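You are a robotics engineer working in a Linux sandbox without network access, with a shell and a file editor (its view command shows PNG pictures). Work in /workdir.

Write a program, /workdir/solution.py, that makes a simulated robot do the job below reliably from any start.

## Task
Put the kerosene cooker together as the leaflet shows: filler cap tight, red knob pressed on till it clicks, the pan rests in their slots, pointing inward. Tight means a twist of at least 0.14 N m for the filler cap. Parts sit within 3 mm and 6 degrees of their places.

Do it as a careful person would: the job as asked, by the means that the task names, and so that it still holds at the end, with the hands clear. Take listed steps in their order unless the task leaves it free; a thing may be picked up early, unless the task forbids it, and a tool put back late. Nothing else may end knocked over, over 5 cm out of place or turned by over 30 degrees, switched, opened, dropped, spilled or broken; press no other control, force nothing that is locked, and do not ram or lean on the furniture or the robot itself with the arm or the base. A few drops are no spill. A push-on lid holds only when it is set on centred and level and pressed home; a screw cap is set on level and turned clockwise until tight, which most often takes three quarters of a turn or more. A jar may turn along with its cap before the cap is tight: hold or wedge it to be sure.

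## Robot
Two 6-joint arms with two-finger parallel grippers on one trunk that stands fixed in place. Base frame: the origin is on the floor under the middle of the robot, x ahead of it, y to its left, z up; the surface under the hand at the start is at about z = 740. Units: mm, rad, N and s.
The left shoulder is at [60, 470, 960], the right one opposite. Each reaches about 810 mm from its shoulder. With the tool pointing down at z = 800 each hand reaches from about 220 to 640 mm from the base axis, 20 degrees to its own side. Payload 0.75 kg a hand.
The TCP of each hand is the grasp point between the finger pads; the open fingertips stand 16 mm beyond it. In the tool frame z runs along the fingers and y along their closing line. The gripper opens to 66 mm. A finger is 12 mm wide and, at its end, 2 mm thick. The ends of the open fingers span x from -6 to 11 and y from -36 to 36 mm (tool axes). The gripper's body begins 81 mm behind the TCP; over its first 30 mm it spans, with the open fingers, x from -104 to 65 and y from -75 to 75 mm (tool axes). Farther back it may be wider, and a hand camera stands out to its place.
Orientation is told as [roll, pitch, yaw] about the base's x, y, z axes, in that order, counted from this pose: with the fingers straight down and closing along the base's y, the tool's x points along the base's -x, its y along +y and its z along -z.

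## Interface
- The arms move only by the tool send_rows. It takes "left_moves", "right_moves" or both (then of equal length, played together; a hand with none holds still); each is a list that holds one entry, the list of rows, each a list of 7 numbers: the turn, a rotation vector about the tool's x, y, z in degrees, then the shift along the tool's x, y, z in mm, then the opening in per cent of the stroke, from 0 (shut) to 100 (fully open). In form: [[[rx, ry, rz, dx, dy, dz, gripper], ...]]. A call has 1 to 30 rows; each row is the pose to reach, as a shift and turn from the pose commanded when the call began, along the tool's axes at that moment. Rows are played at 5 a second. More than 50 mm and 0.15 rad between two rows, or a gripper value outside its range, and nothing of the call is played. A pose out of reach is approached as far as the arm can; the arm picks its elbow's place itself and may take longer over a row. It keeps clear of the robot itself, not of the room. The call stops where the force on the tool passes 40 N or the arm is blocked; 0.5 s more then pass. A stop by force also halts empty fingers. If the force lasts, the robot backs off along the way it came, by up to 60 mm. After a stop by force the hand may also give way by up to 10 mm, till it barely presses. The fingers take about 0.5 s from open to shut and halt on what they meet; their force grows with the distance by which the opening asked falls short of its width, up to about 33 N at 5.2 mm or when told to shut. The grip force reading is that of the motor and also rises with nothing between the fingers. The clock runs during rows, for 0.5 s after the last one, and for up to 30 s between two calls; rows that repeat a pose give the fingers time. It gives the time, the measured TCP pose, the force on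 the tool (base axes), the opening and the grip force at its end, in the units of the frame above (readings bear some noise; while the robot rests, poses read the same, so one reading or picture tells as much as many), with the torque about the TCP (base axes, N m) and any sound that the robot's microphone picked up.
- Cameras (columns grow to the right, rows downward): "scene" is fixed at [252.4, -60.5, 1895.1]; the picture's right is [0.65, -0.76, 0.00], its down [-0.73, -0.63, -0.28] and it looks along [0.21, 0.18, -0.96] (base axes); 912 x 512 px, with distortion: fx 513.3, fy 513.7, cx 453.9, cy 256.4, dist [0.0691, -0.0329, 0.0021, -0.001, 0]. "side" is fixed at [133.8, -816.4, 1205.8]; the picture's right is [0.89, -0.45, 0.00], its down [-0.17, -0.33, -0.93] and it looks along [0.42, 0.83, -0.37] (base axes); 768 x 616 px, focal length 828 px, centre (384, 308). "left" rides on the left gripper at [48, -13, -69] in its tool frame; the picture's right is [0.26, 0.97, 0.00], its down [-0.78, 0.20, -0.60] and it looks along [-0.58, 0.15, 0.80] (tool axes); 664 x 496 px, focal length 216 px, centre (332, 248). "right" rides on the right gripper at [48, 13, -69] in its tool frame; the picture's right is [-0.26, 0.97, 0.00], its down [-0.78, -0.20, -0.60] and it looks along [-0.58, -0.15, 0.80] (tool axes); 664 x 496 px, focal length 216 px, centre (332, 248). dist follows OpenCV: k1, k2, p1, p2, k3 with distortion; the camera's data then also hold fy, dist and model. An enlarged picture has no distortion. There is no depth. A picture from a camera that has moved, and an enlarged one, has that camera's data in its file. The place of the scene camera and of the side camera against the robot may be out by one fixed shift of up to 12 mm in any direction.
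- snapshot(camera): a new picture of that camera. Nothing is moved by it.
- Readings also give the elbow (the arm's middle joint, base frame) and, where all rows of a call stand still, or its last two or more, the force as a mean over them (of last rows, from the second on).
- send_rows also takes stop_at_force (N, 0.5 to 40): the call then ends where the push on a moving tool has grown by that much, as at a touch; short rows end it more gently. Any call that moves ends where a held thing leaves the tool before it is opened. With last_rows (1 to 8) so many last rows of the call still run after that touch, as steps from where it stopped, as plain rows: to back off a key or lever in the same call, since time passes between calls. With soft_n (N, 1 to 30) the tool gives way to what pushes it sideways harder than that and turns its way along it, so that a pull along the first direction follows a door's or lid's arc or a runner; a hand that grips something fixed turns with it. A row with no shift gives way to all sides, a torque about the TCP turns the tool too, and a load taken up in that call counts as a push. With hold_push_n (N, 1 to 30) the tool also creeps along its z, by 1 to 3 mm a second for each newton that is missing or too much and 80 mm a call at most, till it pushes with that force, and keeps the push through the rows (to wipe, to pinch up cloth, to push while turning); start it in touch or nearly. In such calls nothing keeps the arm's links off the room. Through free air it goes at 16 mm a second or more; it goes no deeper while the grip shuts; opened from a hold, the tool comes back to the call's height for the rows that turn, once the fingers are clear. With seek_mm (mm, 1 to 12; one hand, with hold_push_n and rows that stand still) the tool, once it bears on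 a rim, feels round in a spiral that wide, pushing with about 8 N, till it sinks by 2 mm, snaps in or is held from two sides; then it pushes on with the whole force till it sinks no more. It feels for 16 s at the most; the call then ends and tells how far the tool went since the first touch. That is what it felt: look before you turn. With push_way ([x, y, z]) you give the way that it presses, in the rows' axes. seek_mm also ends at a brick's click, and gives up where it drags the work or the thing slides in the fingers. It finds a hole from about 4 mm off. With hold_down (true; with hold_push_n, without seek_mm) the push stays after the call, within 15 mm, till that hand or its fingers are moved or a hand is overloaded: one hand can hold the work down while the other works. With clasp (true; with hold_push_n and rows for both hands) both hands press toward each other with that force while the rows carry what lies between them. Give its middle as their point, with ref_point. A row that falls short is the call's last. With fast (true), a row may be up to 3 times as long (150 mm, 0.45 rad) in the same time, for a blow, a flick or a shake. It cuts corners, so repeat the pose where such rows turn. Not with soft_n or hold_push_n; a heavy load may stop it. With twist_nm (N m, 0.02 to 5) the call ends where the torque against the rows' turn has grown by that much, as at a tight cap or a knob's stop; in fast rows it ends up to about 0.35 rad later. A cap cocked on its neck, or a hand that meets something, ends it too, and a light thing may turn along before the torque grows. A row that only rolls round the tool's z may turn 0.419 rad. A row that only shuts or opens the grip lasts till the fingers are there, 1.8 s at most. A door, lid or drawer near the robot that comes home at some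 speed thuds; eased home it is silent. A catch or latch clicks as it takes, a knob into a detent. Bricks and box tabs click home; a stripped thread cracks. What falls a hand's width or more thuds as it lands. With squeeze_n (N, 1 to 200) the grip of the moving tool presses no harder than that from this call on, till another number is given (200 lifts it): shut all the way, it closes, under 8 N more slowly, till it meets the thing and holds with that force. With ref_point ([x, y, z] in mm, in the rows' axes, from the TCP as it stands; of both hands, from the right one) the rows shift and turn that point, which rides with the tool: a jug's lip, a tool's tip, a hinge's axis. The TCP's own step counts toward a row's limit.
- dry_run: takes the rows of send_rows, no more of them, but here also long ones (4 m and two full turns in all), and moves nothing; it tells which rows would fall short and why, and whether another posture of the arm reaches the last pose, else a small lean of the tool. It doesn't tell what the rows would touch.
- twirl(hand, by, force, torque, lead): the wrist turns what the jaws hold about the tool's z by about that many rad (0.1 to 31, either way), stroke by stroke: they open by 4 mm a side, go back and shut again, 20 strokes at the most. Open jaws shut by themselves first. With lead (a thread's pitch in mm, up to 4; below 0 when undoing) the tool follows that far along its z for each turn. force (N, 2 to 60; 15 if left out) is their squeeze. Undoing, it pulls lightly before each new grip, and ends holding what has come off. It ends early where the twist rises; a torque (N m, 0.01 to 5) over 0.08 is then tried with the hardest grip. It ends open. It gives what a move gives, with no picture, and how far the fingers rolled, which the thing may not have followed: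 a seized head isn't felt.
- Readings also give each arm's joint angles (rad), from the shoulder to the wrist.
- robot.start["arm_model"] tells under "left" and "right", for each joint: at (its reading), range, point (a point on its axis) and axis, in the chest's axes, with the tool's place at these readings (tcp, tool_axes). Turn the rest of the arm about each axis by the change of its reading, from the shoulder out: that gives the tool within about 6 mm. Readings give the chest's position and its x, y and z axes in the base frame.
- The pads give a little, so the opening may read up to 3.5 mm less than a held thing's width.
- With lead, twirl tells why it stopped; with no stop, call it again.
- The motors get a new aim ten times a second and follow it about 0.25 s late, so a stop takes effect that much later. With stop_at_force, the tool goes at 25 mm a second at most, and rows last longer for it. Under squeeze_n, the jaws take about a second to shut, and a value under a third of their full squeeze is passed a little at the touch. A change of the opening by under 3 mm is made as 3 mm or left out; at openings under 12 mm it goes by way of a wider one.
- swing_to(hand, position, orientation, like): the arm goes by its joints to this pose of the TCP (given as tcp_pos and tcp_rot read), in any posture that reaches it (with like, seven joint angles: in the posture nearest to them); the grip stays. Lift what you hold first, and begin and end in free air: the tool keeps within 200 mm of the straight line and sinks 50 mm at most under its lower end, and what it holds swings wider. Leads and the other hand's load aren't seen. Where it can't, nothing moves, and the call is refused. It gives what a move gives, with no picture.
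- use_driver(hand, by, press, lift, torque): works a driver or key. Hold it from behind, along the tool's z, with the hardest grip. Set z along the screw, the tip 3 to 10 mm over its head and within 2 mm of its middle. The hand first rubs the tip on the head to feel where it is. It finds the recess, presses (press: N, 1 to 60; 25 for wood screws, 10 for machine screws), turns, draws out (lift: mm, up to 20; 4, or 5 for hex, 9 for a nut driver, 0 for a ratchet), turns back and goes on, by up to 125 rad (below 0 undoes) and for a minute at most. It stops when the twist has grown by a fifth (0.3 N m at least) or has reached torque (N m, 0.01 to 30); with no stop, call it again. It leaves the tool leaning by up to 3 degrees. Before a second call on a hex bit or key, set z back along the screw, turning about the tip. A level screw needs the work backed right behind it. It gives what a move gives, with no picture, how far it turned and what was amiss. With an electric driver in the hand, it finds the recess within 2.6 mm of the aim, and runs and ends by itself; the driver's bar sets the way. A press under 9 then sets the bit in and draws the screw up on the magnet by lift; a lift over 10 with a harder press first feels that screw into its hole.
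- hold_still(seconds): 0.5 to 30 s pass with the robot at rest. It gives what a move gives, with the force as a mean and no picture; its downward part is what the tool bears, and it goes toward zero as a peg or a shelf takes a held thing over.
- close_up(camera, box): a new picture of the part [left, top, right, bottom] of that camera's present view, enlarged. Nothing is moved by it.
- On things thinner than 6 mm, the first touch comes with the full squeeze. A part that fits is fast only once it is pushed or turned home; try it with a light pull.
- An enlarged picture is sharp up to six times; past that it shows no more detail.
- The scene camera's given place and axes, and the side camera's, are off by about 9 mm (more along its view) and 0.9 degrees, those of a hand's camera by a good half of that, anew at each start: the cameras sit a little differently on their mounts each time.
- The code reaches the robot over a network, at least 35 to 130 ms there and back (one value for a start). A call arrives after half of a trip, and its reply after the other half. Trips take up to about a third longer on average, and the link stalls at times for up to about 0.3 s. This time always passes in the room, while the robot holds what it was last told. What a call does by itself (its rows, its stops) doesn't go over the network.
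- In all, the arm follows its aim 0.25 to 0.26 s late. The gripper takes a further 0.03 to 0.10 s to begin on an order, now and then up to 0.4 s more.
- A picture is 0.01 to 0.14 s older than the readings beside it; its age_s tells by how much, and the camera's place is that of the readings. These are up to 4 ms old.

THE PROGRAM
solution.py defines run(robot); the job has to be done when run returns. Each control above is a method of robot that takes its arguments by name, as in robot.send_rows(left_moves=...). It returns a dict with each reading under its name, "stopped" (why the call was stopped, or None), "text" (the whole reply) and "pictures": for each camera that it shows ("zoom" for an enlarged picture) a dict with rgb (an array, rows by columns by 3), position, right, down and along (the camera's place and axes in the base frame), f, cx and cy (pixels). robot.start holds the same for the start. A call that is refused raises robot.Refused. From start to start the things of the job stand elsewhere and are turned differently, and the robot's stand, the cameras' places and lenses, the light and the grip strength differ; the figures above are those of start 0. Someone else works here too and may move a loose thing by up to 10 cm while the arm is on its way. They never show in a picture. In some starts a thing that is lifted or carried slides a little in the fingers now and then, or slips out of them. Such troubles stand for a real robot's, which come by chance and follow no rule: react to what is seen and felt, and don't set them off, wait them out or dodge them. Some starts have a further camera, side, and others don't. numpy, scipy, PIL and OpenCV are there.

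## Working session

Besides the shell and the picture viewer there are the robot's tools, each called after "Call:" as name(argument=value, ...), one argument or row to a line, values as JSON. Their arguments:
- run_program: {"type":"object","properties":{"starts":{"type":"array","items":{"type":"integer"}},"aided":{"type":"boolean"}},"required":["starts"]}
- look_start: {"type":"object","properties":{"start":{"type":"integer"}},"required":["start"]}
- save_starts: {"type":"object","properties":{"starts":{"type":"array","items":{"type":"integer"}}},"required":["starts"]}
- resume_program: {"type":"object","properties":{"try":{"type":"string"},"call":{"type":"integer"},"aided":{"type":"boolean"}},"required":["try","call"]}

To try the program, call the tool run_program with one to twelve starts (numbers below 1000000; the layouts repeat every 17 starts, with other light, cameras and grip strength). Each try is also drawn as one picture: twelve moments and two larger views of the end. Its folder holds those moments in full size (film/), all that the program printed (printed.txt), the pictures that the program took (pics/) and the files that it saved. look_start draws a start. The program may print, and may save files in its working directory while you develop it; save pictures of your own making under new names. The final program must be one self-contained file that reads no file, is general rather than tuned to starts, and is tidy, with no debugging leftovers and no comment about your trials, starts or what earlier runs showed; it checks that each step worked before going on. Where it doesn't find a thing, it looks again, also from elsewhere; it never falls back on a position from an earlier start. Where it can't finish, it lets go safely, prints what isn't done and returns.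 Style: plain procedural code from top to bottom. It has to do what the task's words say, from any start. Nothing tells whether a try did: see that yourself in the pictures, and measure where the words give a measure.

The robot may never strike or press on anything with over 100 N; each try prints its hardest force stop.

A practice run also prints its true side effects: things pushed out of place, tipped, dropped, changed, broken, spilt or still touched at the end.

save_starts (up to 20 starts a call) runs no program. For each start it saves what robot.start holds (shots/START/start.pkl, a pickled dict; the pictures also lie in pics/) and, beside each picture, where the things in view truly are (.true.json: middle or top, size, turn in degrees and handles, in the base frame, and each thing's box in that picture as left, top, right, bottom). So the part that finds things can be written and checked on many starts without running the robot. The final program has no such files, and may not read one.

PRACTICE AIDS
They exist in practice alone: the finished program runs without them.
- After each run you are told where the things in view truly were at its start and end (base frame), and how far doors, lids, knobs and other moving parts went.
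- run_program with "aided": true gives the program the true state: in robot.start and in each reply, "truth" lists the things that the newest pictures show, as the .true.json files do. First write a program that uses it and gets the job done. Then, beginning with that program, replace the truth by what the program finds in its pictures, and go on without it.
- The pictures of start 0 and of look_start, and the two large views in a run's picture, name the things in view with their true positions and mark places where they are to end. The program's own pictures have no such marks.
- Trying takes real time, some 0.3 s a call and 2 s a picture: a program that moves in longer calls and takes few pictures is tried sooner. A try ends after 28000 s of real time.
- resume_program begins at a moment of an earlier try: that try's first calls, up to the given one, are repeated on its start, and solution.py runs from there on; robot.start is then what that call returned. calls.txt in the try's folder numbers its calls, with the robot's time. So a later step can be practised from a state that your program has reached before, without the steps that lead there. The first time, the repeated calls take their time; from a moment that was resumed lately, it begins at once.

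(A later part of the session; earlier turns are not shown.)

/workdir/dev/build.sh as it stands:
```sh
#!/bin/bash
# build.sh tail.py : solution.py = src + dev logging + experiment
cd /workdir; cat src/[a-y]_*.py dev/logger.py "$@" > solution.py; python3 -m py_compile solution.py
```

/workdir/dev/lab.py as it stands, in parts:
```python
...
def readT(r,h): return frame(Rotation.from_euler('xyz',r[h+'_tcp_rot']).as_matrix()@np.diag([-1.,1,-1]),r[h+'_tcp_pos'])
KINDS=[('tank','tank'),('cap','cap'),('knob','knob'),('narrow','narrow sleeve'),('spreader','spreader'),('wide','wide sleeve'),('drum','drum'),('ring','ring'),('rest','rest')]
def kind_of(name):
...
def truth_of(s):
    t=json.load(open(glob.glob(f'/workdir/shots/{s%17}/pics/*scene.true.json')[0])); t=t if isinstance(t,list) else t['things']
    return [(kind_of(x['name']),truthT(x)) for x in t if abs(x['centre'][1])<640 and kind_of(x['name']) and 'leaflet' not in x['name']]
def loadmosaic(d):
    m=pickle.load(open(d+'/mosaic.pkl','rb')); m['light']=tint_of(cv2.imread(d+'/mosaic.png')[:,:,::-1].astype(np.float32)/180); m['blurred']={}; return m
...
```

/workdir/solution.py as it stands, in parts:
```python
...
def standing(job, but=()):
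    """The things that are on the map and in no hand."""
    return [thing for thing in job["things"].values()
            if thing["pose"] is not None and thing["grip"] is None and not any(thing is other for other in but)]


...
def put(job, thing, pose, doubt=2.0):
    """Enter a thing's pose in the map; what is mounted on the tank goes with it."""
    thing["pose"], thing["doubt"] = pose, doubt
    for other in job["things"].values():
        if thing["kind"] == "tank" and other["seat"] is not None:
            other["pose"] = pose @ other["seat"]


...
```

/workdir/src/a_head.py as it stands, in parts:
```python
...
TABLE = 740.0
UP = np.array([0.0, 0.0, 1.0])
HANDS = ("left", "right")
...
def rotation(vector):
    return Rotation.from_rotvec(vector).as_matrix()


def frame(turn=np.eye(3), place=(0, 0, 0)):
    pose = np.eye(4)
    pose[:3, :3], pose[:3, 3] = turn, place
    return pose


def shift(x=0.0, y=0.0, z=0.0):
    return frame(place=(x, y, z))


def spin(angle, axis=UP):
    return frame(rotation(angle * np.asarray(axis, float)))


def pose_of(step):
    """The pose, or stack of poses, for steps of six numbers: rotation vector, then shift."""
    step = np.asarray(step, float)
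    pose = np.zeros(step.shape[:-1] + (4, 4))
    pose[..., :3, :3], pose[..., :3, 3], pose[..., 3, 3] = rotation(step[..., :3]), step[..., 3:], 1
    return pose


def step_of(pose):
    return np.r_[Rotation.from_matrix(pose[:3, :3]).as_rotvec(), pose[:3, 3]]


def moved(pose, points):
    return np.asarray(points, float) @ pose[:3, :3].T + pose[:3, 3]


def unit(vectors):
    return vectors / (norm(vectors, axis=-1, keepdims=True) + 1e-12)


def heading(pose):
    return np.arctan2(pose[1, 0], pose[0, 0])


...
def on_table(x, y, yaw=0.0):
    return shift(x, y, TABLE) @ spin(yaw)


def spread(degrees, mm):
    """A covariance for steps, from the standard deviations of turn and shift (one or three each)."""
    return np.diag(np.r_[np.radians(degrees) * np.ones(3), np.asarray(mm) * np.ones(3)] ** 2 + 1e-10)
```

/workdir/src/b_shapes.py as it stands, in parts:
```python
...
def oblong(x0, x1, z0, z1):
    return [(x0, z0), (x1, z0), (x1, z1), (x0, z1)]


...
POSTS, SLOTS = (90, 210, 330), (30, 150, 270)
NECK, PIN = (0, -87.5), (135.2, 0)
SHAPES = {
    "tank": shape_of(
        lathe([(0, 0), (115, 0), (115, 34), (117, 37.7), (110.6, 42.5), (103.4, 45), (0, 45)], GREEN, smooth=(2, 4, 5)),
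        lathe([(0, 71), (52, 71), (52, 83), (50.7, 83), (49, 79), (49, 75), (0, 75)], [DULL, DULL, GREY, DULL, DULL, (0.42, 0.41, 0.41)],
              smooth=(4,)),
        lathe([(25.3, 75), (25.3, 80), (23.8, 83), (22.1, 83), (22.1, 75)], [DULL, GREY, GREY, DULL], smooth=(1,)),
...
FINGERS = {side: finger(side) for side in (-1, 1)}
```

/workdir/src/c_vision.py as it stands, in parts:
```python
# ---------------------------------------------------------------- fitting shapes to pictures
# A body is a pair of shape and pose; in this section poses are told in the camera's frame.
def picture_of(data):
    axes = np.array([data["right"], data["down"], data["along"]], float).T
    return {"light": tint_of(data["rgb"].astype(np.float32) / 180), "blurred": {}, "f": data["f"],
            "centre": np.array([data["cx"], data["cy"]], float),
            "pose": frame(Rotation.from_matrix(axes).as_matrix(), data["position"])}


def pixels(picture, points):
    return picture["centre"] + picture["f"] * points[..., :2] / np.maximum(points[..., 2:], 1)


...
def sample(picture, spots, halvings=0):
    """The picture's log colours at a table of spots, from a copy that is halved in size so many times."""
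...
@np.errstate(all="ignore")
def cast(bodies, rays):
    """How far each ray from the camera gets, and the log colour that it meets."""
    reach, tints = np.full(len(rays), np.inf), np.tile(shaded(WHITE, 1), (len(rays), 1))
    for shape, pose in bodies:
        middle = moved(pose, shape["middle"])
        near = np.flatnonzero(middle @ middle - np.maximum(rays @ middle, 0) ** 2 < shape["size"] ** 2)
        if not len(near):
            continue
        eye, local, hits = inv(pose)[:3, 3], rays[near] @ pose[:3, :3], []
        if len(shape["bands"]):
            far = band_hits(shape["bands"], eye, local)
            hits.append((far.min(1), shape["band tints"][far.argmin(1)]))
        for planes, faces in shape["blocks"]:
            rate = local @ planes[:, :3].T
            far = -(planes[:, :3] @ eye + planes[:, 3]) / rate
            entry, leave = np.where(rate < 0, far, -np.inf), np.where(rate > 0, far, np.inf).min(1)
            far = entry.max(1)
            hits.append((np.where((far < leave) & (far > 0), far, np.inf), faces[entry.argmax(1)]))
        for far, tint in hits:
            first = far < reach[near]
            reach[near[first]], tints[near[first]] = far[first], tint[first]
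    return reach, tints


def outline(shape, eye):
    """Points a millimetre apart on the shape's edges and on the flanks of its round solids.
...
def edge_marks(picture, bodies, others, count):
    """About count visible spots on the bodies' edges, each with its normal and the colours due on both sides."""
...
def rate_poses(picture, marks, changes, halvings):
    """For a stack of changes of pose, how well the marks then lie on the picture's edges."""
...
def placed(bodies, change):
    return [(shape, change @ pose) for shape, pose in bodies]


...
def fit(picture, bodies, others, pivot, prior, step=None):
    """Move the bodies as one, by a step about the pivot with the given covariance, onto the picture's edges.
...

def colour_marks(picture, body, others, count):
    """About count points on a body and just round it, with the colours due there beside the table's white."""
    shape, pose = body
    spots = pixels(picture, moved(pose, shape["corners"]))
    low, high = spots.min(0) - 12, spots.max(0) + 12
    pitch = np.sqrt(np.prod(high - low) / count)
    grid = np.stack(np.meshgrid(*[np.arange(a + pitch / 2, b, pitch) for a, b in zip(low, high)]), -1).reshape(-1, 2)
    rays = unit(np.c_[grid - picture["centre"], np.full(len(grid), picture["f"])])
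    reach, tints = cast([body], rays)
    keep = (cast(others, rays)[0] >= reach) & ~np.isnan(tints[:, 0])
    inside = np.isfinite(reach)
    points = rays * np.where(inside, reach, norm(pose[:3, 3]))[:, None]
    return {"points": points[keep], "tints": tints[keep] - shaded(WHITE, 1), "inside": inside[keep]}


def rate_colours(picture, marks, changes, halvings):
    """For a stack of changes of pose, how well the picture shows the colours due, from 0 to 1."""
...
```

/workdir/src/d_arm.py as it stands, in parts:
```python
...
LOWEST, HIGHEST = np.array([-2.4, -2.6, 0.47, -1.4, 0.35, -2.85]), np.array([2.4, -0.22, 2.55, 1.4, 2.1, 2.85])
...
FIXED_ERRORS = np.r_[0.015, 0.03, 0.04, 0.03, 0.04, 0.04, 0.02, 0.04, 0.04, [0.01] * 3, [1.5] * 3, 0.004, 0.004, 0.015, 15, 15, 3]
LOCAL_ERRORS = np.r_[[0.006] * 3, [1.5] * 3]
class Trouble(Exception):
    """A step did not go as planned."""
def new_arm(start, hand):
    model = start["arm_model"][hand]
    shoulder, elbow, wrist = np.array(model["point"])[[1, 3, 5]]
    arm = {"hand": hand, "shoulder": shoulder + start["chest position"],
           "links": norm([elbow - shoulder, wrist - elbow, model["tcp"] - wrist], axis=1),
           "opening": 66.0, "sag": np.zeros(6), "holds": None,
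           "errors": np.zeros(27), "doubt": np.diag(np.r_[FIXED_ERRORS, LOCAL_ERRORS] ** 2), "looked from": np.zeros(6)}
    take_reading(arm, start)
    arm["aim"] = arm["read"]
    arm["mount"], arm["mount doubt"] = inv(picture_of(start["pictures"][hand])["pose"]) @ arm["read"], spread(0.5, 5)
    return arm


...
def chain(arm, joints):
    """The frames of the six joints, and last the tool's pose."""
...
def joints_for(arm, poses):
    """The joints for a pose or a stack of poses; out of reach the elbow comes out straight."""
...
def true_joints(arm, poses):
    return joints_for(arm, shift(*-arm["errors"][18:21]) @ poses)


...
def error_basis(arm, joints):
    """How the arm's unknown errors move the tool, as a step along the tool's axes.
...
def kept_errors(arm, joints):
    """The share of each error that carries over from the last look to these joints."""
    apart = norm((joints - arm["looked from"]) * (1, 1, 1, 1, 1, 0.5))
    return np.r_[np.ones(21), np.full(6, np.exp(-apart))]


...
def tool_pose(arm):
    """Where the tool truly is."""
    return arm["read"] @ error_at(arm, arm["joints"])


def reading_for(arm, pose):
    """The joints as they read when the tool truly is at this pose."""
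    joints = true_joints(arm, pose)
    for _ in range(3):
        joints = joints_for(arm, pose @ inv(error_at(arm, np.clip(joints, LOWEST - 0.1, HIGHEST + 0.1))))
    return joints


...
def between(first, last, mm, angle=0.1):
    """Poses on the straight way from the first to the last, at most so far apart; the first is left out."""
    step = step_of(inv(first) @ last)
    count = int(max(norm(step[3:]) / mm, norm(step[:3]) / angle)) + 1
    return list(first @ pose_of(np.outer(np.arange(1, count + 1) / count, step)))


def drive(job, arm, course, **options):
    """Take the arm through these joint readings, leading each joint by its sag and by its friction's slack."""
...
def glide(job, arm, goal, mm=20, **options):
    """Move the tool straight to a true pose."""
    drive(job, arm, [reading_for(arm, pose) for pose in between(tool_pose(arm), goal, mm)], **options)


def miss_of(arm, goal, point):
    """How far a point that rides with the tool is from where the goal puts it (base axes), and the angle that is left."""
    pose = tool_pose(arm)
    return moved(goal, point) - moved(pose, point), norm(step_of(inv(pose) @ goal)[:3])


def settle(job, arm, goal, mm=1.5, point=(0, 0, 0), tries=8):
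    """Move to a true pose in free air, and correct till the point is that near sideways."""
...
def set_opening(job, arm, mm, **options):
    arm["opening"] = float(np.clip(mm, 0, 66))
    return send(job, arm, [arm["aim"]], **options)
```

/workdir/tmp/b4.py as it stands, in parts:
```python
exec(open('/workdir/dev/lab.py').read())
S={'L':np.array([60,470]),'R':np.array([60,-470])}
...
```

View /workdir/tmp/m.png

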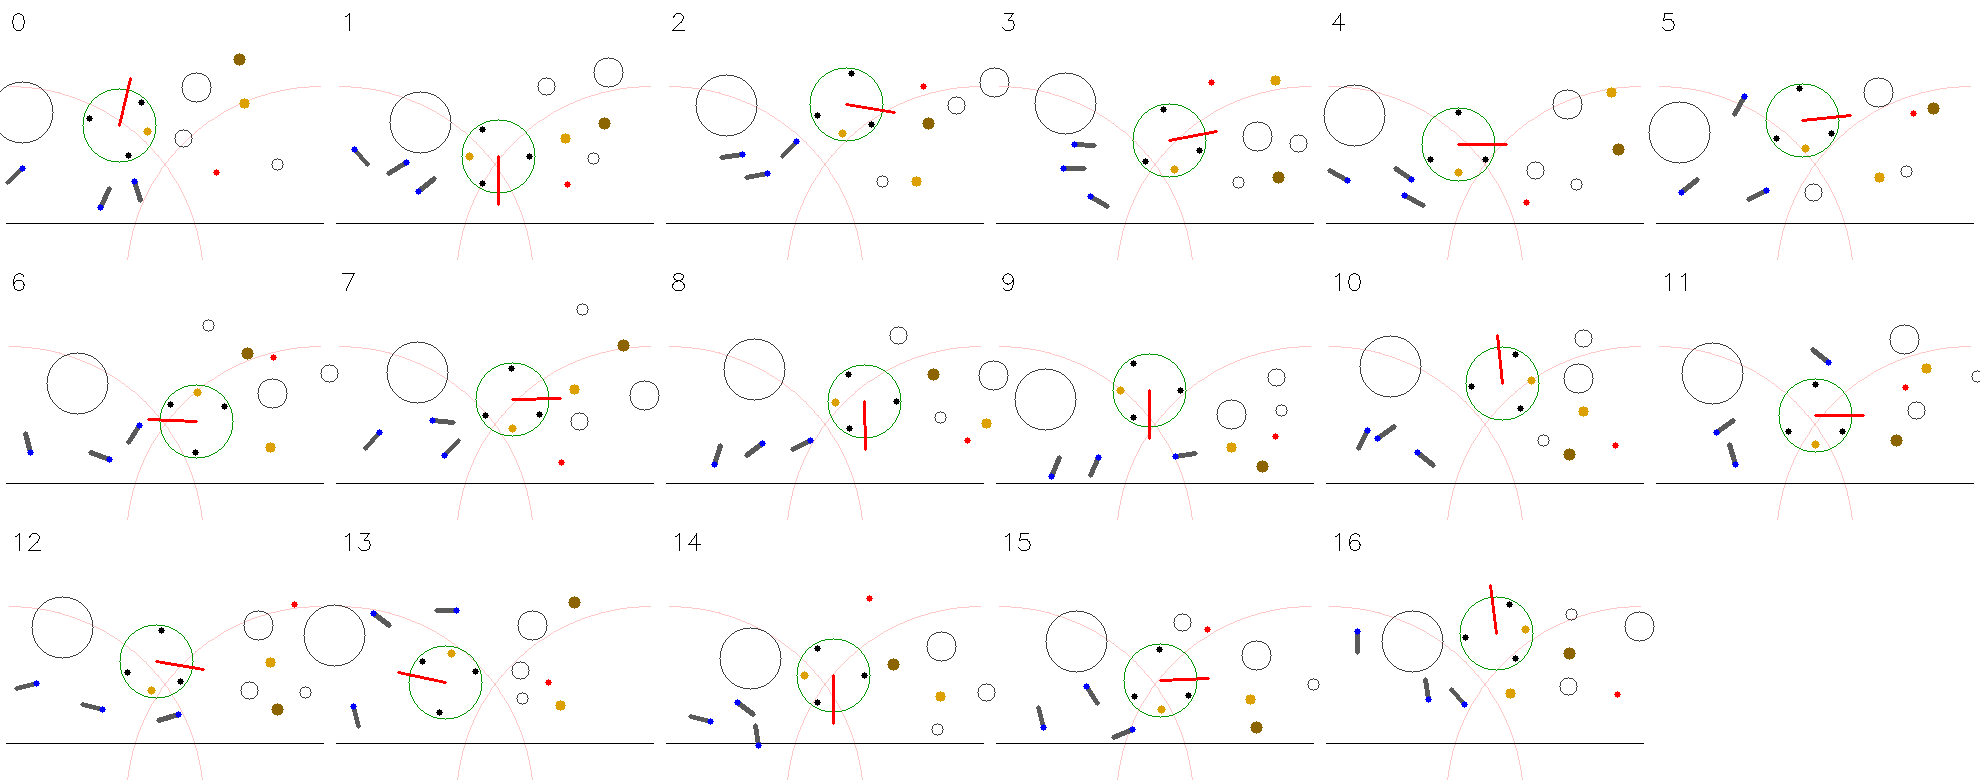

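```bash
cd /workdir && cat > src/e_map.py <<'EOF'
# ---------------------------------------------------------------- the map
# A thing has a name, a kind and a pose. A mounted one has a seat on the tank, a held one a grip in the tool.

PARTS = ("cap", "knob", "narrow sleeve", "spreader", "wide sleeve", "drum", "ring", "rest 1", "rest 2", "rest 3")
FOOTPRINTS = {"tank": 117, "ring": 94, "drum": 48, "wide sleeve": 29, "narrow sleeve": 20, "spreader": 21, "cap": 17,
              "knob": 11, "rest": 31}
NOT_ROUND = ("tank", "ring", "rest")
REGION = np.array([(200, -650), (860, -650), (860, 650), (200, 650)])


def new_thing(name):
    return {"name": name, "kind": name.rstrip(" 123"), "pose": None, "seat": None, "grip": None}


def among(thing, things):
    return any(thing is other for other in things)


def standing(job, but=()):
    """The things that are on the map and in no hand."""
    return [thing for thing in job["things"].values() if thing["pose"] is not None and thing["grip"] is None and not among(thing, but)]


def with_mounted(job, thing):
    return [thing] + [other for other in job["things"].values() if thing["kind"] == "tank" and other["seat"] is not None]


def model_of(job, thing):
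    """The bodies of a thing and of what is mounted on it, in its own frame."""
    return [(SHAPES[other["kind"]], np.eye(4) if other is thing else other["seat"]) for other in with_mounted(job, thing)]


def bodies_of(things, view):
    return [(SHAPES[thing["kind"]], view @ thing["pose"]) for thing in things]


def put(job, thing, pose):
    """Enter a thing's pose in the map; what is mounted on the tank goes with it."""
    for other in with_mounted(job, thing):
        other["pose"] = pose if other is thing else pose @ other["seat"]


def scene_picture(job):
    """The table as the scene camera sees it, put together from close-ups of equal brightness."""
    whole = job["robot"].snapshot(camera="scene")["pictures"]["scene"]
    size, view = np.array(whole["rgb"].shape[1::-1]), picture_of(whole)
    grid = np.stack(np.meshgrid(np.linspace(*REGION[[0, 1], 0], 20), np.linspace(*REGION[[1, 2], 1], 40), TABLE), -1)
    spots = pixels(view, moved(inv(view["pose"]), grid.reshape(-1, 3)))
    low, high = np.maximum(spots.min(0), 0), np.minimum(spots.max(0), size)
    counts = np.ceil((high - low) / (size / 3 - 8)).astype(int)
    canvas = np.zeros((*(3 * (high - low)[::-1]).astype(int), 3), np.float32)
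    centre = 3 * (view["centre"] - low)
    for cell in np.ndindex(*counts):
        corner = np.clip(low + cell * (size / 3 - 8), 0, size - size / 3)
        if ((spots > corner) & (spots < corner + size / 3)).all(1).any():
            left, top, right, bottom = box = [int(value) for value in (*corner, *(corner + size / 3))]
            tile = job["robot"].close_up(camera="scene", box=box)["pictures"]["zoom"]
            gain = np.percentile(whole["rgb"][top:bottom, left:right], 70) / np.percentile(tile["rgb"], 70)
            scale = 3 * view["f"] / tile["f"]
            offset = centre - 0.5 - scale * (np.array([tile["cx"], tile["cy"]]) - 0.5)
            cv2.warpAffine(np.float32(gain * tile["rgb"]), np.c_[np.eye(2) * scale, offset], canvas.shape[1::-1], canvas,
                           cv2.INTER_LINEAR, cv2.BORDER_TRANSPARENT)
    return picture_of(dict(whole, rgb=canvas, f=3 * view["f"], cx=centre[0], cy=centre[1]))


def table_grid():
    return np.stack(np.meshgrid(np.arange(*REGION[[0, 1], 0], 4.0), np.arange(*REGION[[1, 2], 1], 4.0), TABLE), -1)[:, :, 0]


def find_table(job, picture):
    """Note the colour of the bare top in the picture, and its outline in the map."""
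    grid = table_grid()
    light = sample(picture, pixels(picture, moved(job["scene"], grid)), 2)
    picture["white"] = np.percentile(light[60:-60, 15:-40].reshape(-1, 3), 55, axis=0)
    _, labels, stats, _ = cv2.connectedComponentsWithStats((norm(light - picture["white"], axis=2) < 0.4).astype(np.uint8))
    job["top"] = ConvexHull(grid[labels == 1 + stats[1:, 4].argmax(), :2]).equations


def inside_top(job, places):
    """How far places lie inside the table's outline."""
    return -(places[..., :2] @ job["top"][:, :2].T + job["top"][:, 2]).max(-1)


def busy_places(job, picture, kind):
    """Places on the table, 4 mm apart, where there is room for this kind of thing and more than the bare top shows."""
    grid, probe = table_grid(), (70 * (kind == "ring"), 0, 0.8 * SHAPES[kind]["middle"][2])
    light = sample(picture, pixels(picture, moved(job["scene"], grid + probe)), 2)
    places = grid[norm(light - picture["white"], axis=2) > 0.35, :2]
    places = places[inside_top(job, places) > 0]
    for other in standing(job):
        places = places[norm(places - other["pose"][:2, 3], axis=1) > FOOTPRINTS[other["kind"]]]
    return places


def candidates(picture, view, model, stances, places, count):
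    """The best few poses for a model by its colours, tried at every place in every stance."""
    found, cells = [], np.unique(places // 160, axis=0, return_inverse=True)[1].ravel()
    for cell in np.unique(cells):
        here = places[cells == cell]
        middle = here.mean(0)
        changes = np.tile(np.eye(4), (len(here), 1, 1))
        changes[:, :3, 3] = (here - middle) @ view[:3, :2].T
        for stance in stances:
            marks = colour_marks(picture, placed(model, view @ on_table(*middle) @ stance), [], 150)
            rates = rate_colours(picture, marks, changes, 1)
            found += [(rates[i], on_table(*here[i]) @ stance) for i in np.argsort(-rates)[:3]]
    best = []
    for rate, pose in sorted(found, key=lambda item: -item[0]):
        if len(best) < count and rate > 0.3 and all(norm(other[:3, 3] - pose[:3, 3]) > 15 for other in best):
            best.append(pose)
    return best


def best_turn(picture, view, model, pose):
    """The turn about its own axis at which a model with a round outline fits best."""
    body = view @ pose
    body = fit(picture, placed(model, body), [], body, spread(0, (4, 4, 6)))["change"] @ body
    angles = np.radians(np.arange(0, 360, 4))
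    rates = [rate_poses(picture, edge_marks(picture, placed(model, body @ spin(a)), [], 400), np.eye(4)[None], 2)[0] for a in angles]
    return on_table(*(inv(view) @ body)[:2, 3], angles[np.argmax(rates)])


def judge(picture, view, model, pose, others, prior):
    """Fit a model to the picture from this pose; gives how sure its place is, and the fitted pose."""
    result = fit(picture, placed(model, view @ pose), others, view @ shift(*moved(pose, model[0][0]["middle"])), prior)
    body = result["change"] @ view @ pose
    colours = rate_colours(picture, colour_marks(picture, placed(model, body), others, 600), np.eye(4)[None], 1)[0]
    return colours * result["score"] * min(result["length"].sum() / 60, 1), inv(view) @ body


def find_tank(job, picture):
    """Find the tank; as it stands upright on the table, it also tells the scene camera's height and tilt."""
    tank, view = job["things"]["tank"], job["scene"]
    model = model_of(job, tank)
    tried = [judge(picture, view, model, best_turn(picture, view, model, pose), [], spread((1, 1, 5), (3, 3, 10)))
             for pose in candidates(picture, view, model, [np.eye(4)], busy_places(job, picture, "tank"), 2)]
    score, pose = max(tried, key=lambda item: item[0], default=(0, None))
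    print("tank", round(score, 2))  # DEBUG
    if score > 0.2:
        put(job, tank, on_table(*pose[:2, 3], heading(pose)))
        job["scene"] = view @ pose @ inv(tank["pose"])


def offers_for(job, picture, kind):
    """Poses on the table at which this kind of part may be, each with how sure it is."""
    view, model = job["scene"], [(SHAPES[kind], np.eye(4))]
    stances = [spin(angle) for angle in np.radians(np.arange(0, 360, 15 if kind == "rest" else 360))]
    poses = candidates(picture, view, model, stances, busy_places(job, picture, kind), {"ring": 1, "rest": 8}.get(kind, 4))
    if kind == "ring":
        poses = [best_turn(picture, view, model, pose) for pose in poses]
    if kind == "rest":
        poses += [pose @ spin(np.pi) for pose in poses]
    prior, others = spread((0, 0, 6 * (kind in NOT_ROUND)), (3, 3, 0)), bodies_of(standing(job), view)
    return [(*judge(picture, view, model, pose, others, prior), kind) for pose in poses]


def find_parts(job, picture, missing):
    """Give each missing part the surest pose that no other thing takes up."""
    offers = [offer for kind in sorted({thing["kind"] for thing in missing}) for offer in offers_for(job, picture, kind)]
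    for score, pose, kind in sorted(offers, key=lambda offer: -offer[0]):
        thing = next((thing for thing in missing if thing["kind"] == kind and thing["pose"] is None), None)
        free = all(norm(other["pose"][:2, 3] - pose[:2, 3]) > max(FOOTPRINTS[other["kind"]], FOOTPRINTS[kind]) for other in standing(job))
        if score > 0.14 and thing and free:
            print(thing["name"], round(score, 2), pose[:2, 3].round(), end="; ")  # DEBUG
            put(job, thing, pose)


def map_table(job, picture):
    """Find anew every thing that is in no hand; one that is not found has no pose."""
    for thing in job["things"].values():
        thing["pose"] = None
    job.setdefault("scene", inv(picture["pose"]))
    find_table(job, picture)
    find_tank(job, picture)
    loose = [thing for thing in job["things"].values() if thing["kind"] != "tank" and thing["seat"] is None and thing["grip"] is None]
    find_parts(job, picture, [thing for thing in loose if thing["kind"] == "ring"])
    find_parts(job, picture, [thing for thing in loose if thing["kind"] != "ring"])


EOF
python3 - <<'EOF'
c=open('/workdir/src/c_vision.py').read()
c=c.replace('''def colour_marks(picture, body, others, count):
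    """About count points on a body and just round it, with the colours due there beside the table's white."""
    shape, pose = body
''','''def colour_marks(picture, bodies, others, count):
    """About count points on the bodies and just round the first, with the colours due there beside the table's white."""
    shape, pose = bodies[0]
''').replace("cast([body], rays)","cast(bodies, rays)")
open('/workdir/src/c_vision.py','w').write(c)
a=open('/workdir/src/a_head.py').read()
a=a.replace('''def unit(vectors):''','''def carry_of(pose):
    """The matrix that tells a step along this pose's axes as a step along the axes that the pose is told in."""
    carry = np.kron(np.eye(2), pose[:3, :3])
    carry[3:, :3] = np.cross(pose[:3, 3], pose[:3, :3].T).T
    return carry


def unit(vectors):''')
open('/workdir/src/a_head.py','w').write(a)
d=open('/workdir/src/d_arm.py').read()
d=d.replace('''    arm["mount"], arm["mount doubt"] = inv(picture_of(start["pictures"][hand])["pose"]) @ arm["read"], spread(0.5, 5)
''','''    arm["mount"] = arm["given mount"] = inv(picture_of(start["pictures"][hand])["pose"]) @ arm["read"]
    arm["mount doubt"] = spread(0.5, 5)
''')
open('/workdir/src/d_arm.py','w').write(d)
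EOF
cat > src/f_look.py <<'EOF'
# ---------------------------------------------------------------- looking with a hand camera

PADS = (2.3, 0, 11)


def finger_bodies(arm):
    return [(FINGERS[side], arm["mount"] @ shift(0, side * arm["width"] / 2)) for side in (-1, 1)]


def held_bodies(arm):
    return [(SHAPES[arm["holds"]["kind"]], arm["mount"] @ arm["holds"]["grip"])] if arm["holds"] else []


def view_of(arm):
    return arm["mount"] @ inv(tool_pose(arm))


def find_fingers(job, arm, picture):
    """Learn from the empty fingers how the camera sits on the hand."""
    others = bodies_of(standing(job), view_of(arm))
    result = fit(picture, finger_bodies(arm), others, arm["mount"] @ shift(z=-70), arm["mount doubt"])
    say("fingers", result["share"], result["step"] * (57, 57, 57, 1, 1, 1))  # DEBUG
    if result["share"].min() > 0.6:
        arm["mount"] = result["change"] @ arm["mount"]
        arm["mount doubt"] = inv(inv(arm["mount doubt"]) + 0.2 * result["gained"]) + spread(0.03, 0.15)


def find_grip(job, arm, picture):
    """Learn how the part sits in the fingers."""
    others = finger_bodies(arm) + bodies_of(standing(job), view_of(arm))
    for prior in (spread((1.5, 3, 2), (1.5, 0.7, 1.5)), spread((4, 15, 6), (6, 1, 6))):
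        result = fit(picture, held_bodies(arm), others, arm["mount"] @ shift(*PADS), prior)
        say("grip %.2f" % result["score"], result["step"] * (57, 57, 57, 1, 1, 1))  # DEBUG
        if result["score"] > 0.3:
            arm["holds"]["grip"] = inv(arm["mount"]) @ result["change"] @ arm["mount"] @ arm["holds"]["grip"]
            return
    raise Trouble(f"the {arm['holds']['name']} is not seen in the fingers")


def locate(job, arm, picture, things, looseness):
    """Fit things to the picture, and share the mismatch between the arm's errors and the first thing's place."""
    basis, view = error_basis(arm, arm["joints"]), view_of(arm)
    carry = carry_of(inv(tool_pose(arm)) @ shift(*things[0]["pose"][:3, 3]))
    doubt = arm["doubt"] + np.diag(np.r_[np.zeros(21), 0.3 * LOCAL_ERRORS ** 2])
    prior = basis @ doubt @ basis.T + carry @ looseness @ carry.T
    others = finger_bodies(arm) + held_bodies(arm) + bodies_of(standing(job, but=things), view)
    result = fit(picture, bodies_of(things, view), others, arm["mount"], prior)
    say(things[0]["name"], len(things), "%.2f %d" % (result["score"], result["length"].sum()), result["step"] * (57, 57, 57, 1, 1, 1))  # DEBUG
    if result["score"] < 0.3 or result["length"].sum() < 40:
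        return False
    pull, link = np.linalg.solve(prior, result["step"]), doubt @ basis.T
    arm["errors"] = arm["errors"] - link @ pull
    arm["doubt"] = doubt - link @ np.linalg.solve(np.eye(6) + result["gained"] @ prior, result["gained"]) @ link.T
    step, pose = looseness @ carry.T @ pull, things[0]["pose"]
    put(job, things[0], shift(*pose[:3, 3]) @ pose_of(step) @ frame(pose[:3, :3]))
    return True


def look(job, arm, target=None):
    """Take a picture and learn from it where the hand is, how it holds its part and where the target stands."""
    picture = picture_of(job["robot"].snapshot(camera=arm["hand"])["pictures"][arm["hand"]])
    say("\nlook", job["robot"].n, "creep", step_of(inv(arm["read"]) @ picture["pose"] @ arm["given mount"])[3:].round(1))  # DEBUG
    arm["read"] = picture["pose"] @ arm["given mount"]
    arm["joints"] = joints_for(arm, arm["read"])
    kept = kept_errors(arm, arm["joints"])
    arm["errors"], arm["looked from"] = arm["errors"] * kept, arm["joints"]
    arm["doubt"] = arm["doubt"] * np.outer(kept, kept) + np.diag((1 - kept ** 2) * np.r_[FIXED_ERRORS, LOCAL_ERRORS] ** 2)
    if arm["holds"]:
        find_grip(job, arm, picture)
    else:
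        find_fingers(job, arm, picture)
    group = with_mounted(job, target) if target else []
    if standing(job, but=group):
        locate(job, arm, picture, standing(job, but=group), spread(0, 0))
    remember(job, arm, picture)  # DEBUG
    if target:
        turn = 1.0 * (target["kind"] in NOT_ROUND)
        if not any(locate(job, arm, picture, group, spread((0, 0, turn * mm), (mm, mm, 0))) for mm in (2, 10)):
            raise Trouble(f"the {target['name']} is not where it was")
    remember(job, arm, picture)  # DEBUG
    return picture


def measure(job, arm, picture, thing):
    """Where a part that stands on the tank truly is, or None if it is not seen there."""
    view = view_of(arm)
    body = view @ thing["pose"]
    others = finger_bodies(arm) + held_bodies(arm) + bodies_of(standing(job, but=[thing]), view)
    result = fit(picture, [(SHAPES[thing["kind"]], body)], others, body, spread((2, 2, 3 * (thing["kind"] in NOT_ROUND)), (1.5, 1.5, 3)))
    say("measure %.2f" % result["score"], result["step"] * (57, 57, 57, 1, 1, 1))  # DEBUG
    return inv(view) @ result["change"] @ body if result["score"] > 0.3 else None


EOF
cat > src/g_plan.py <<'EOF'
# ---------------------------------------------------------------- room to move

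def box_points(outline, half_width, pitch=15):
    """Points on the faces of a prism, from its outline in the tool's x and z."""
    ring = np.vstack([np.linspace(a, b, int(norm(np.subtract(a, b)) / pitch) + 1, endpoint=False)
                      for a, b in zip(outline, outline[1:] + outline[:1])])
    return np.array([(x, y, z) for x, z in ring for y in np.linspace(-half_width, half_width, int(2 * half_width / pitch) + 2)])


HAND_POINTS = np.vstack([
    box_points(oblong(-22, 22, -100, -70), 76), box_points(oblong(22, 36, -101, -94), 60),
    box_points(oblong(-26, 24, -215, -100), 24, 20), box_points(oblong(43, 67, -94, -70), 25),
    box_points([(-104, -100), (-26, -112), (-26, -148), (-114, -126)], 31)])
FINGER_POINTS = np.array([(x, y, z) for z, x0, x1, y1 in ((16, -2.4, 7.5, 1.7), (4, -6, 10, 6.6), (-10, -11, 13, 12.4),
                                                           (-25, -15, 16, 18.5), (-44, -23, 31, 28), (-60, -23, 30, 28))
                          for x in (x0, (x0 + x1) / 2, x1) for y in (y1 / 6, y1)])
COLUMNS = {kind: [(0, 0, FOOTPRINTS[kind], 2 * SHAPES[kind]["middle"][2])] for kind in SHAPES}
COLUMNS["rest"] = [(x, 0, 7, 35) for x in np.linspace(-26, 26, 6)]
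COLUMNS["tank"] = [(0, 0, 117, 45), (0, 0, 52, 87), (*NECK, 13, 79), (*PIN, 4, 71), (*PIN, 14, 58), (118, 0, 10, 58)] + [
    (95 * np.cos(a), 95 * np.sin(a), 11, 177) for a in np.radians(POSTS)]


def columns_of(things):
    """Upright columns that cover the things: x, y, radius and the height of the top."""
    columns = [(*moved(thing["pose"], (x, y, 0))[:2], radius, thing["pose"][2, 3] + top)
               for thing in things for x, y, radius, top in COLUMNS[thing["kind"]]]
    return np.reshape(columns, (-1, 4))


def clearance(arm, tools, opening, columns, carried=np.zeros((0, 3))):
    """For a stack of tool poses, how far hand, forearm and carried points stay from the columns, the table and the leaflet."""
    fingers = np.vstack([(FINGER_POINTS + (0, opening / 2, 0)) * (1, side, 1) for side in (-1, 1)])
    points = np.vstack([fingers, carried, HAND_POINTS]) @ tools[:, :3, :3].transpose(0, 2, 1) + tools[:, None, :3, 3]
    wrists = tools[:, :3, 3] - arm["links"][2] * tools[:, :3, 2]
    back = unit(arm["shoulder"] - wrists)
    forearm = [wrists + along * back + aside * np.cross(back, UP) - (0, 0, 35 - along / 8)
               for along in range(0, 280, 20) for aside in (-30, -10, 10, 30)]
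    x, y, z = np.concatenate([points, np.stack(forearm, 1)], 1).T
    room = np.maximum(np.maximum(715 + 0.3 * (z - TABLE) - x, -130 - y), z - 1010)
    room[len(fingers):] = np.minimum(room, z - TABLE)[len(fingers):]
    for middle_x, middle_y, radius, top in columns:
        room = np.minimum(room, np.maximum(np.hypot(x - middle_x, y - middle_y) - radius, z - top))
    return room.min(0)


def lifted(arm, pose, height):
    """The pose raised by so much, and leaning away from the shoulder as little as its reach asks."""
    axis = unit(np.cross(pose[:3, 3] - arm["shoulder"], UP))
    poses = np.tile(shift(z=height) @ pose, (30, 1, 1))
    poses[:, :3, :3] = rotation(np.outer(np.radians(np.arange(0, 60, 2)), axis)) @ pose[:3, :3]
    return poses[np.argmax(true_joints(arm, poses)[:, 2] > LOWEST[2])]


def travel(job, arm, goal):
    """Go up, across above everything, and down to the goal."""
    start, columns = tool_pose(arm), columns_of(standing(job))
    carried = moved(arm["holds"]["grip"], SHAPES[arm["holds"]["kind"]]["corners"][::3]) if arm["holds"] else np.zeros((0, 3))
    for height in np.arange(max(start[2, 3], goal[2, 3]), 1200, 15):
        first, last = [true_joints(arm, lifted(arm, pose, height - pose[2, 3])) for pose in (start, goal)]
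        count = int(abs((last - first) * (16, 12, 12, 8, 8, 8)).max()) + 2
        across = [shift(*arm["errors"][18:21]) @ chain(arm, joints)[6] for joints in np.linspace(first, last, count)]
        fine = np.array([pose for a, b in zip(across, across[1:]) for pose in [a] + between(a, b, 15)])
        if clearance(arm, fine, arm["opening"], columns, carried).min() > 28:
            break
    up, down = [[lifted(arm, pose, rise) for rise in np.arange(height - pose[2, 3], 0, -25)[1:]] + [lifted(arm, pose, 0)]
                for pose in (start, goal)]
    drive(job, arm, [reading_for(arm, pose) for pose in up[::-1][1:] + across + down])


def park(job, arm):
    """Take the arm out of the other's way and out of the scene camera's view."""
    side = np.sign(arm["shoulder"][1])
    goal = shift(300, 660 * side, 1070) @ spin(0.67 * side) @ spin(np.pi, (0, 1, 0))
    if norm(tool_pose(arm)[:3, 3] - goal[:3, 3]) > 60:
        travel(job, arm, goal)


def survey(job):
    for arm in job["arms"].values():
        park(job, arm)
    map_table(job, scene_picture(job))


# ---------------------------------------------------------------- choosing grips
# For each kind: the point between the pads in the part's frame, the width there, and the opening to come and go with.

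HOLDS = {"cap": ((0, 0, 11), 34, 50), "knob": ((0, 0, 14), 22, 38), "narrow sleeve": ((0, 0, 62), 40, 58),
         "spreader": ((0, 0, 18.5), 13, 32), "wide sleeve": ((0, 0, 58), 58, 66), "drum": ((0, 46.6, 68), 3, 17),
         "ring": ((0, 70, 7.5), 48, 64), "rest": ((6, 0, 26), 10, 30), "tank": ((95, 0, 135), 17.6, 40)}
SEATS = {"cap": shift(*NECK, 67), "knob": shift(*PIN, 58), "narrow sleeve": shift(z=75), "spreader": shift(z=143),
         "wide sleeve": shift(z=75), "drum": shift(z=75), "ring": shift(z=161)}
ENTRIES = {"cap": (12,), "knob": (13,), "narrow sleeve": (12,), "spreader": (7,), "wide sleeve": (92, 10), "drum": (92, 10),
           "ring": (16,), "rest": (14,)}


def grips_for(kind):
    """Poses of the tool in the part's frame: turned either way round, and tilted about the closing line."""
    limit = {"ring": 30, "tank": 40}.get(kind, 48)
    tilts = np.radians([tilt for tilt in range(-48, 49, 8) if abs(tilt) <= limit])
    places = np.radians({"ring": range(0, 120, 10), "tank": POSTS}.get(kind, [0]))
    flips = (0, np.pi) if kind in NOT_ROUND + ("drum",) else (0,)
    pads = (1.2, 0, 11) if kind == "cap" else PADS
    return np.array([spin(place) @ shift(*HOLDS[kind][0]) @ spin(flip) @ spin(np.pi + tilt, (0, 1, 0)) @ inv(shift(*pads))
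                     for place in places for flip in flips for tilt in tilts])


def same_poses(kind, pose):
    """The poses at which the part looks as it does at this one."""
    return [pose @ spin(np.radians(angle)) for angle in range(0, 360, {"ring": 120, "rest": 360, "tank": 360}.get(kind, 15))]


def rise_of(kind):
    """How far the hand has to rise from its grip till the fingertips are above the part."""
    return 2 * SHAPES[kind]["middle"][2] - HOLDS[kind][0][2] + 7


def grip_costs(arm, kind, poses, grips, rise, columns):
    """For each pose of a part and each grip, how awkward it is to work there; infinite where it cannot be done."""
    tools = (np.array(poses)[:, None] @ grips).reshape(-1, 4, 4)
    joints = np.stack([true_joints(arm, shift(z=height) @ tools) for height in (0, rise)])
    spare = np.minimum(joints - LOWEST, HIGHEST - joints).min(0)
    costs = np.full(len(tools), np.inf)
    fine = (spare > (0.1, 0.05, 0.05, 0.1, 0.1, 0.15)).all(1)
    if fine.any():
        room = clearance(arm, tools[fine], HOLDS[kind][2], columns)
        tilt = np.arccos(np.clip(-tools[fine, 2, 2], -1, 1))
        stretch = np.maximum(0.4 - spare[fine, 2], 0)
        costs[fine] = np.where(room > 2, 2 * tilt + 0.1 * abs(joints[0, fine, 5]) + 4 * stretch + 10 / (abs(room) + 2), np.inf)
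    return costs.reshape(len(poses), len(grips))


def plan_move(job, arm, thing, goals, entry, only_upright=False):
    """The cheapest way for the arm to take a part to one of the goals: its cost, the tool's pose on the part, the goal."""
    kind, columns = thing["kind"], columns_of(standing(job, but=[thing]))
    grips, starts = grips_for(kind), same_poses(kind, thing["pose"])
    if only_upright:
        grips = grips[grips[:, 2, 2] < -0.999]
    taking = grip_costs(arm, kind, starts, grips, rise_of(kind) + 15, columns)
    leaving = grip_costs(arm, kind, goals, grips, max(entry + 10, rise_of(kind)), columns)
    costs = taking.min(0) + leaving.min(0)
    best = costs.argmin()
    return {"cost": costs[best], "arm": arm, "start": starts[taking[:, best].argmin()], "grip": grips[best],
            "goal": goals[leaving[:, best].argmin()]}


EOF
cat > src/h_work.py <<'EOF'
# ---------------------------------------------------------------- taking and setting down

def goal_of(arm, target, offset, height):
    """The tool's pose at which it, or the part that it holds, is at an offset from the target, and raised by the height."""
    pose = shift(z=height) @ (target["pose"] @ offset if target else offset)
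    return pose @ inv(arm["holds"]["grip"]) if arm["holds"] else pose


def working_point(arm):
    return arm["holds"]["grip"][:3, 3] if arm["holds"] else PADS


def align(job, arm, target, offset, height, mm):
    """Look and correct till the hand is that near to its goal; gives the last picture."""
    for attempt in range(6):
        picture = look(job, arm, target)
        goal = goal_of(arm, target, offset, height)
        miss, angle = miss_of(arm, goal, working_point(arm))
        say("miss", miss, "%.1f" % np.degrees(angle))  # DEBUG
        if norm(miss * (1, 1, 0.5)) < mm * (1 + attempt / 4) and angle < 0.015 * (1 + mm):
            return picture
        settle(job, arm, goal, 0.7 * mm, working_point(arm))
    raise Trouble(f"the {arm['hand']} hand does not come to its place")


def take(job, arm, thing, grip):
    """Close the fingers on a thing, with the tool at this pose in the thing's frame."""
    _, width, opening = HOLDS[thing["kind"]]
    rise = rise_of(thing["kind"])
    arm["opening"] = opening
    travel(job, arm, goal_of(arm, thing, grip, rise + 40))
    look(job, arm, thing)
    settle(job, arm, goal_of(arm, thing, grip, rise + 10), 2, PADS)
    align(job, arm, thing, grip, rise + 10, min((opening - width) / 5, 3))
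    settle(job, arm, goal_of(arm, thing, grip, 0), 1.2, PADS)
    align(job, arm, thing, grip, 0, 1.6)
    set_opening(job, arm, 0)
    say("width", arm["width"])  # DEBUG
    if not max(width - 5, 0.3) < arm["width"] < width + 4:
        raise Trouble(f"the fingers missed the {thing['name']}")


def pick_up(job, arm, thing, grip):
    take(job, arm, thing, grip)
    thing["grip"], arm["holds"] = inv(tool_pose(arm)) @ thing["pose"], thing
    glide(job, arm, lifted(arm, tool_pose(arm), 30))
    look(job, arm)


def let_go(job, arm):
    """Open the fingers where they are, and rise above the part."""
    thing = arm["holds"]
    thing["pose"], thing["grip"], arm["holds"] = tool_pose(arm) @ thing["grip"], None, None
    set_opening(job, arm, HOLDS[thing["kind"]][2])
    glide(job, arm, lifted(arm, tool_pose(arm), rise_of(thing["kind"]) + 15), 8)


def lower(job, arm, target, offset, heights, mm):
    """Carry the held part above its place, and down to each of the heights, where it is lined up."""
    travel(job, arm, goal_of(arm, target, offset, heights[0] + 30))
    look(job, arm, target)
    for height in heights:
        settle(job, arm, goal_of(arm, target, offset, height), mm, working_point(arm))
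        align(job, arm, target, offset, height, mm)


EOF
cat > dev/logger.py <<'EOF'
import pickle, time
np.set_printoptions(suppress=True,precision=1,linewidth=250)
SAID=open('said.txt','w'); LOOKS={}
def say(*a): print(*a,end=' | ',file=SAID,flush=True)
def remember(job,arm,picture):
    v=view_of(arm); LOOKS[job['robot'].n]=dict(hand=arm['hand'],view=v,mount=arm['mount'],width=arm['width'],tool=tool_pose(arm),read=arm['read'],held=(arm['holds']['kind'],arm['holds']['grip']) if arm['holds'] else None,things=[(t['kind'],t['pose']) for t in standing(job)])
class Logged:
    def __init__(s,robot): s.robot=robot; s.start=robot.start; s.Refused=robot.Refused; s.log=[]; s.r=robot.start; s.truth=robot.start.get('truth'); s.tag=None; s.n=0
    def __getattr__(s,name):
        def call(**k):
            r=getattr(s.robot,name)(**k); s.n+=1
            if 't' in r: s.r=r
            if r.get('truth'): s.truth=r['truth']
            for key in r:
                if 'sound' in key or 'heard' in key or 'micro' in key: say('SOUND',s.n,key,r[key])
            if r.get('stopped'): say('STOP',s.n,r['stopped'])
            s.log.append(dict(n=s.n,name=name,tag=s.tag,args=k,reply={a:b for a,b in r.items() if a!='pictures'},pics={c:{a:b for a,b in p.items() if a!='rgb'} for c,p in r['pictures'].items()}))
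            return r
        return call
    def save(s): pickle.dump(s.log,open('log.pkl','wb')); pickle.dump(LOOKS,open('looks.pkl','wb'))
def new_job(robot):
    return {'robot':robot,'arms':{h:new_arm(robot.start,h) for h in HANDS},'things':{n:new_thing(n) for n in ('tank',)+PARTS}}
EOF
cat > dev/x2.py <<'EOF'
import traceback
def run(robot):
    robot=Logged(robot); job=new_job(robot)
    try:
        survey(job); arm=job['arms']['right']; tank=job['things']['tank']
        for name in ('narrow sleeve','spreader','wide sleeve','drum'):
            say('\n====',name); th=job['things'][name]
            plan=plan_move(job,arm,th,same_poses(name,tank['pose']@SEATS[name]),ENTRIES[name][0]); say('cost',plan['cost'],'tilt',np.degrees(np.arccos(-plan['grip'][2,2])))
            if plan['cost']>99: continue
            seat=inv(tank['pose'])@plan['goal']; th['pose']=plan['start']
            pick_up(job,arm,th,plan['grip'])
            lower(job,arm,tank,seat,[h+6 for h in ENTRIES[name]],1.2)
            glide(job,arm,goal_of(arm,tank,seat,-3),5); look(job,arm,tank); say('down',miss_of(arm,goal_of(arm,tank,seat,0),working_point(arm)),arm['reply']['right_wrist_force'])
            let_go(job,arm); th['seat']=inv(tank['pose'])@th['pose']
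            p=look(job,arm,tank); m=measure(job,arm,p,th)
            if m is not None: say('seated',step_of(inv(tank['pose']@seat)@m)*(57,57,57,1,1,1))
            th['seat']=seat; put(job,tank,tank['pose'])
        park(job,arm)
    except Exception: traceback.print_exc()
    robot.save()
EOF
cat >> dev/lab.py <<'EOF'
def say(*a): pass
def remember(*a): pass
def new_job0(s=0):
    st=pickle.load(open(f'/workdir/shots/{s%17}/start.pkl','rb'))
    return {'arms':{h:new_arm(st,h) for h in HANDS},'things':{n:new_thing(n) for n in ('tank',)+PARTS}}
def true_job(s):
    job=new_job0(s); i=0
    for k,T in truth_of(s):
        if k=='rest': i+=1
        job['things'][k+' %d'%i if k=='rest' else k]['pose']=T
    job['top']=ConvexHull([(240,-640),(900,-640),(900,640),(240,640)]).equations
    return job
EOF
cat > tmp/b5.py <<'EOF'
exec(open('/workdir/dev/lab.py').read())
job=new_job0(3); t=time.time(); map_table(job,loadmosaic('/workdir/runs/011_start3')); print(time.time()-t)
job=true_job(15); arm=job['arms']['right']; tank=job['things']['tank']
for name in PARTS[:6]:
    t=time.time(); th=job['things'][name]; plan=plan_move(job,arm,th,same_poses(name,tank['pose']@SEATS[name]),ENTRIES[name][0]); print(name,plan['cost'],np.degrees(np.arccos(-plan['grip'][2,2])),true_joints(arm,plan['start']@plan['grip']),true_joints(arm,plan['goal']@plan['grip']),time.time()-t)
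    th['seat']=SEATS[name]; put(job,tank,tank['pose'])
EOF
python3 tmp/b5.py; dev/build.sh dev/x2.py
```

```text
tank 0.51
ring 0.48 [593. 287.]; spreader 0.72 [ 372. -355.]; rest 1 0.55 [297. 187.]; rest 2 0.5 [395. 263.]; cap 0.45 [ 666. -344.]; rest 3 0.3 [786.  97.]; wide sleeve 0.3 [ 476. -416.]; knob 0.27 [ 656. -153.]; drum 0.26 [ 497. -291.]; 10.4591383934021
cap 1.3609431408486454 0.0 [ 0.53 -0.93  1.88  0.    0.62  0.25] [ 1.02 -0.63  1.01 -0.    1.19 -2.15] 0.12241983413696289
knob 2.5541216603535224 15.999999999999972 [ 0.53 -0.43  0.88  0.06  0.85 -0.21] [ 0.67 -0.88  1.53  0.18  0.67 -0.54] 0.094512939453125
narrow sleeve 1.7641884089502167 15.999999999999972 [-0.12 -1.17  2.08  0.37  0.46 -0.95] [ 0.9  -0.7   0.96 -0.03  1.03  0.09] 0.0718686580657959
spreader 2.8641784396866896 15.999999999999972 [ 0.45 -1.05  2.13  0.42  0.66 -2.36] [ 0.9  -0.72  0.91 -0.03  1.1   0.09] 0.05643820762634277
wide sleeve 3.748084154188279 31.99999999999999 [ 0.61 -0.44  0.83  0.08  0.63 -0.14] [ 0.97 -0.82  1.28 -0.37  0.63  0.66] 0.024167299270629883
drum 3.002560657523602 0.0 [ 0.25 -0.81  1.38  0.    1.    0.03] [ 0.9  -0.68  0.87  0.    1.38  1.65] 0.13850927352905273
```

```bash
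cd /workdir && python3 - <<'EOF'
e=open('src/e_map.py').read()
e=e.replace("def find_parts(job, picture, missing):","def find_parts(job, picture, missing, least):").replace("if score > 0.14 and thing and free","if score > least and thing and free")
e=e.replace('''    find_parts(job, picture, [thing for thing in loose if thing["kind"] == "ring"])
    find_parts(job, picture, [thing for thing in loose if thing["kind"] != "ring"])
''','''    for kinds, least in ((["ring"], 0.2), (list(FOOTPRINTS)[:-1], 0.2), (FOOTPRINTS, 0.35), (FOOTPRINTS, 0.14)):
        find_parts(job, picture, [thing for thing in loose if thing["kind"] in kinds and thing["pose"] is None], least)
''')
e=e.replace("places = places[inside_top(job, places) > 0]","places = places[(inside_top(job, places) > 0) & (off_leaflet(*places.T, TABLE) > -25)]")
e=e.replace('''def busy_places''','''def off_leaflet(x, y, z):
    """How far points are from the room at the back of the table in which the leaflet stands."""
    return np.maximum(np.maximum(715 + 0.3 * (z - TABLE) - x, -130 - y), z - 1010)


def busy_places''')
open('src/e_map.py','w').write(e)
g=open('src/g_plan.py').read()
g=g.replace("room = np.maximum(np.maximum(715 + 0.3 * (z - TABLE) - x, -130 - y), z - 1010)","room = off_leaflet(x, y, z)")
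open('src/g_plan.py','w').write(g)
EOF
python3 tmp/b5.py | head -3; dev/build.sh dev/x2.py
```

```text
tank 0.51
ring 0.48 [593. 287.]; spreader 0.73 [ 372. -355.]; cap 0.45 [ 666. -344.]; wide sleeve 0.3 [ 476. -416.]; knob 0.27 [ 656. -153.]; drum 0.26 [ 497. -291.]; narrow sleeve 0.21 [ 354. -234.]; rest 1 0.55 [297. 187.]; rest 2 0.5 [395. 263.]; rest 3 0.5 [468. 231.]; 13.852331399917603
cap 1.3609431408486454 0.0 [ 0.53 -0.93  1.88  0.    0.62  0.25] [ 1.02 -0.63  1.01 -0.    1.19 -2.15] 0.12560462951660156
```

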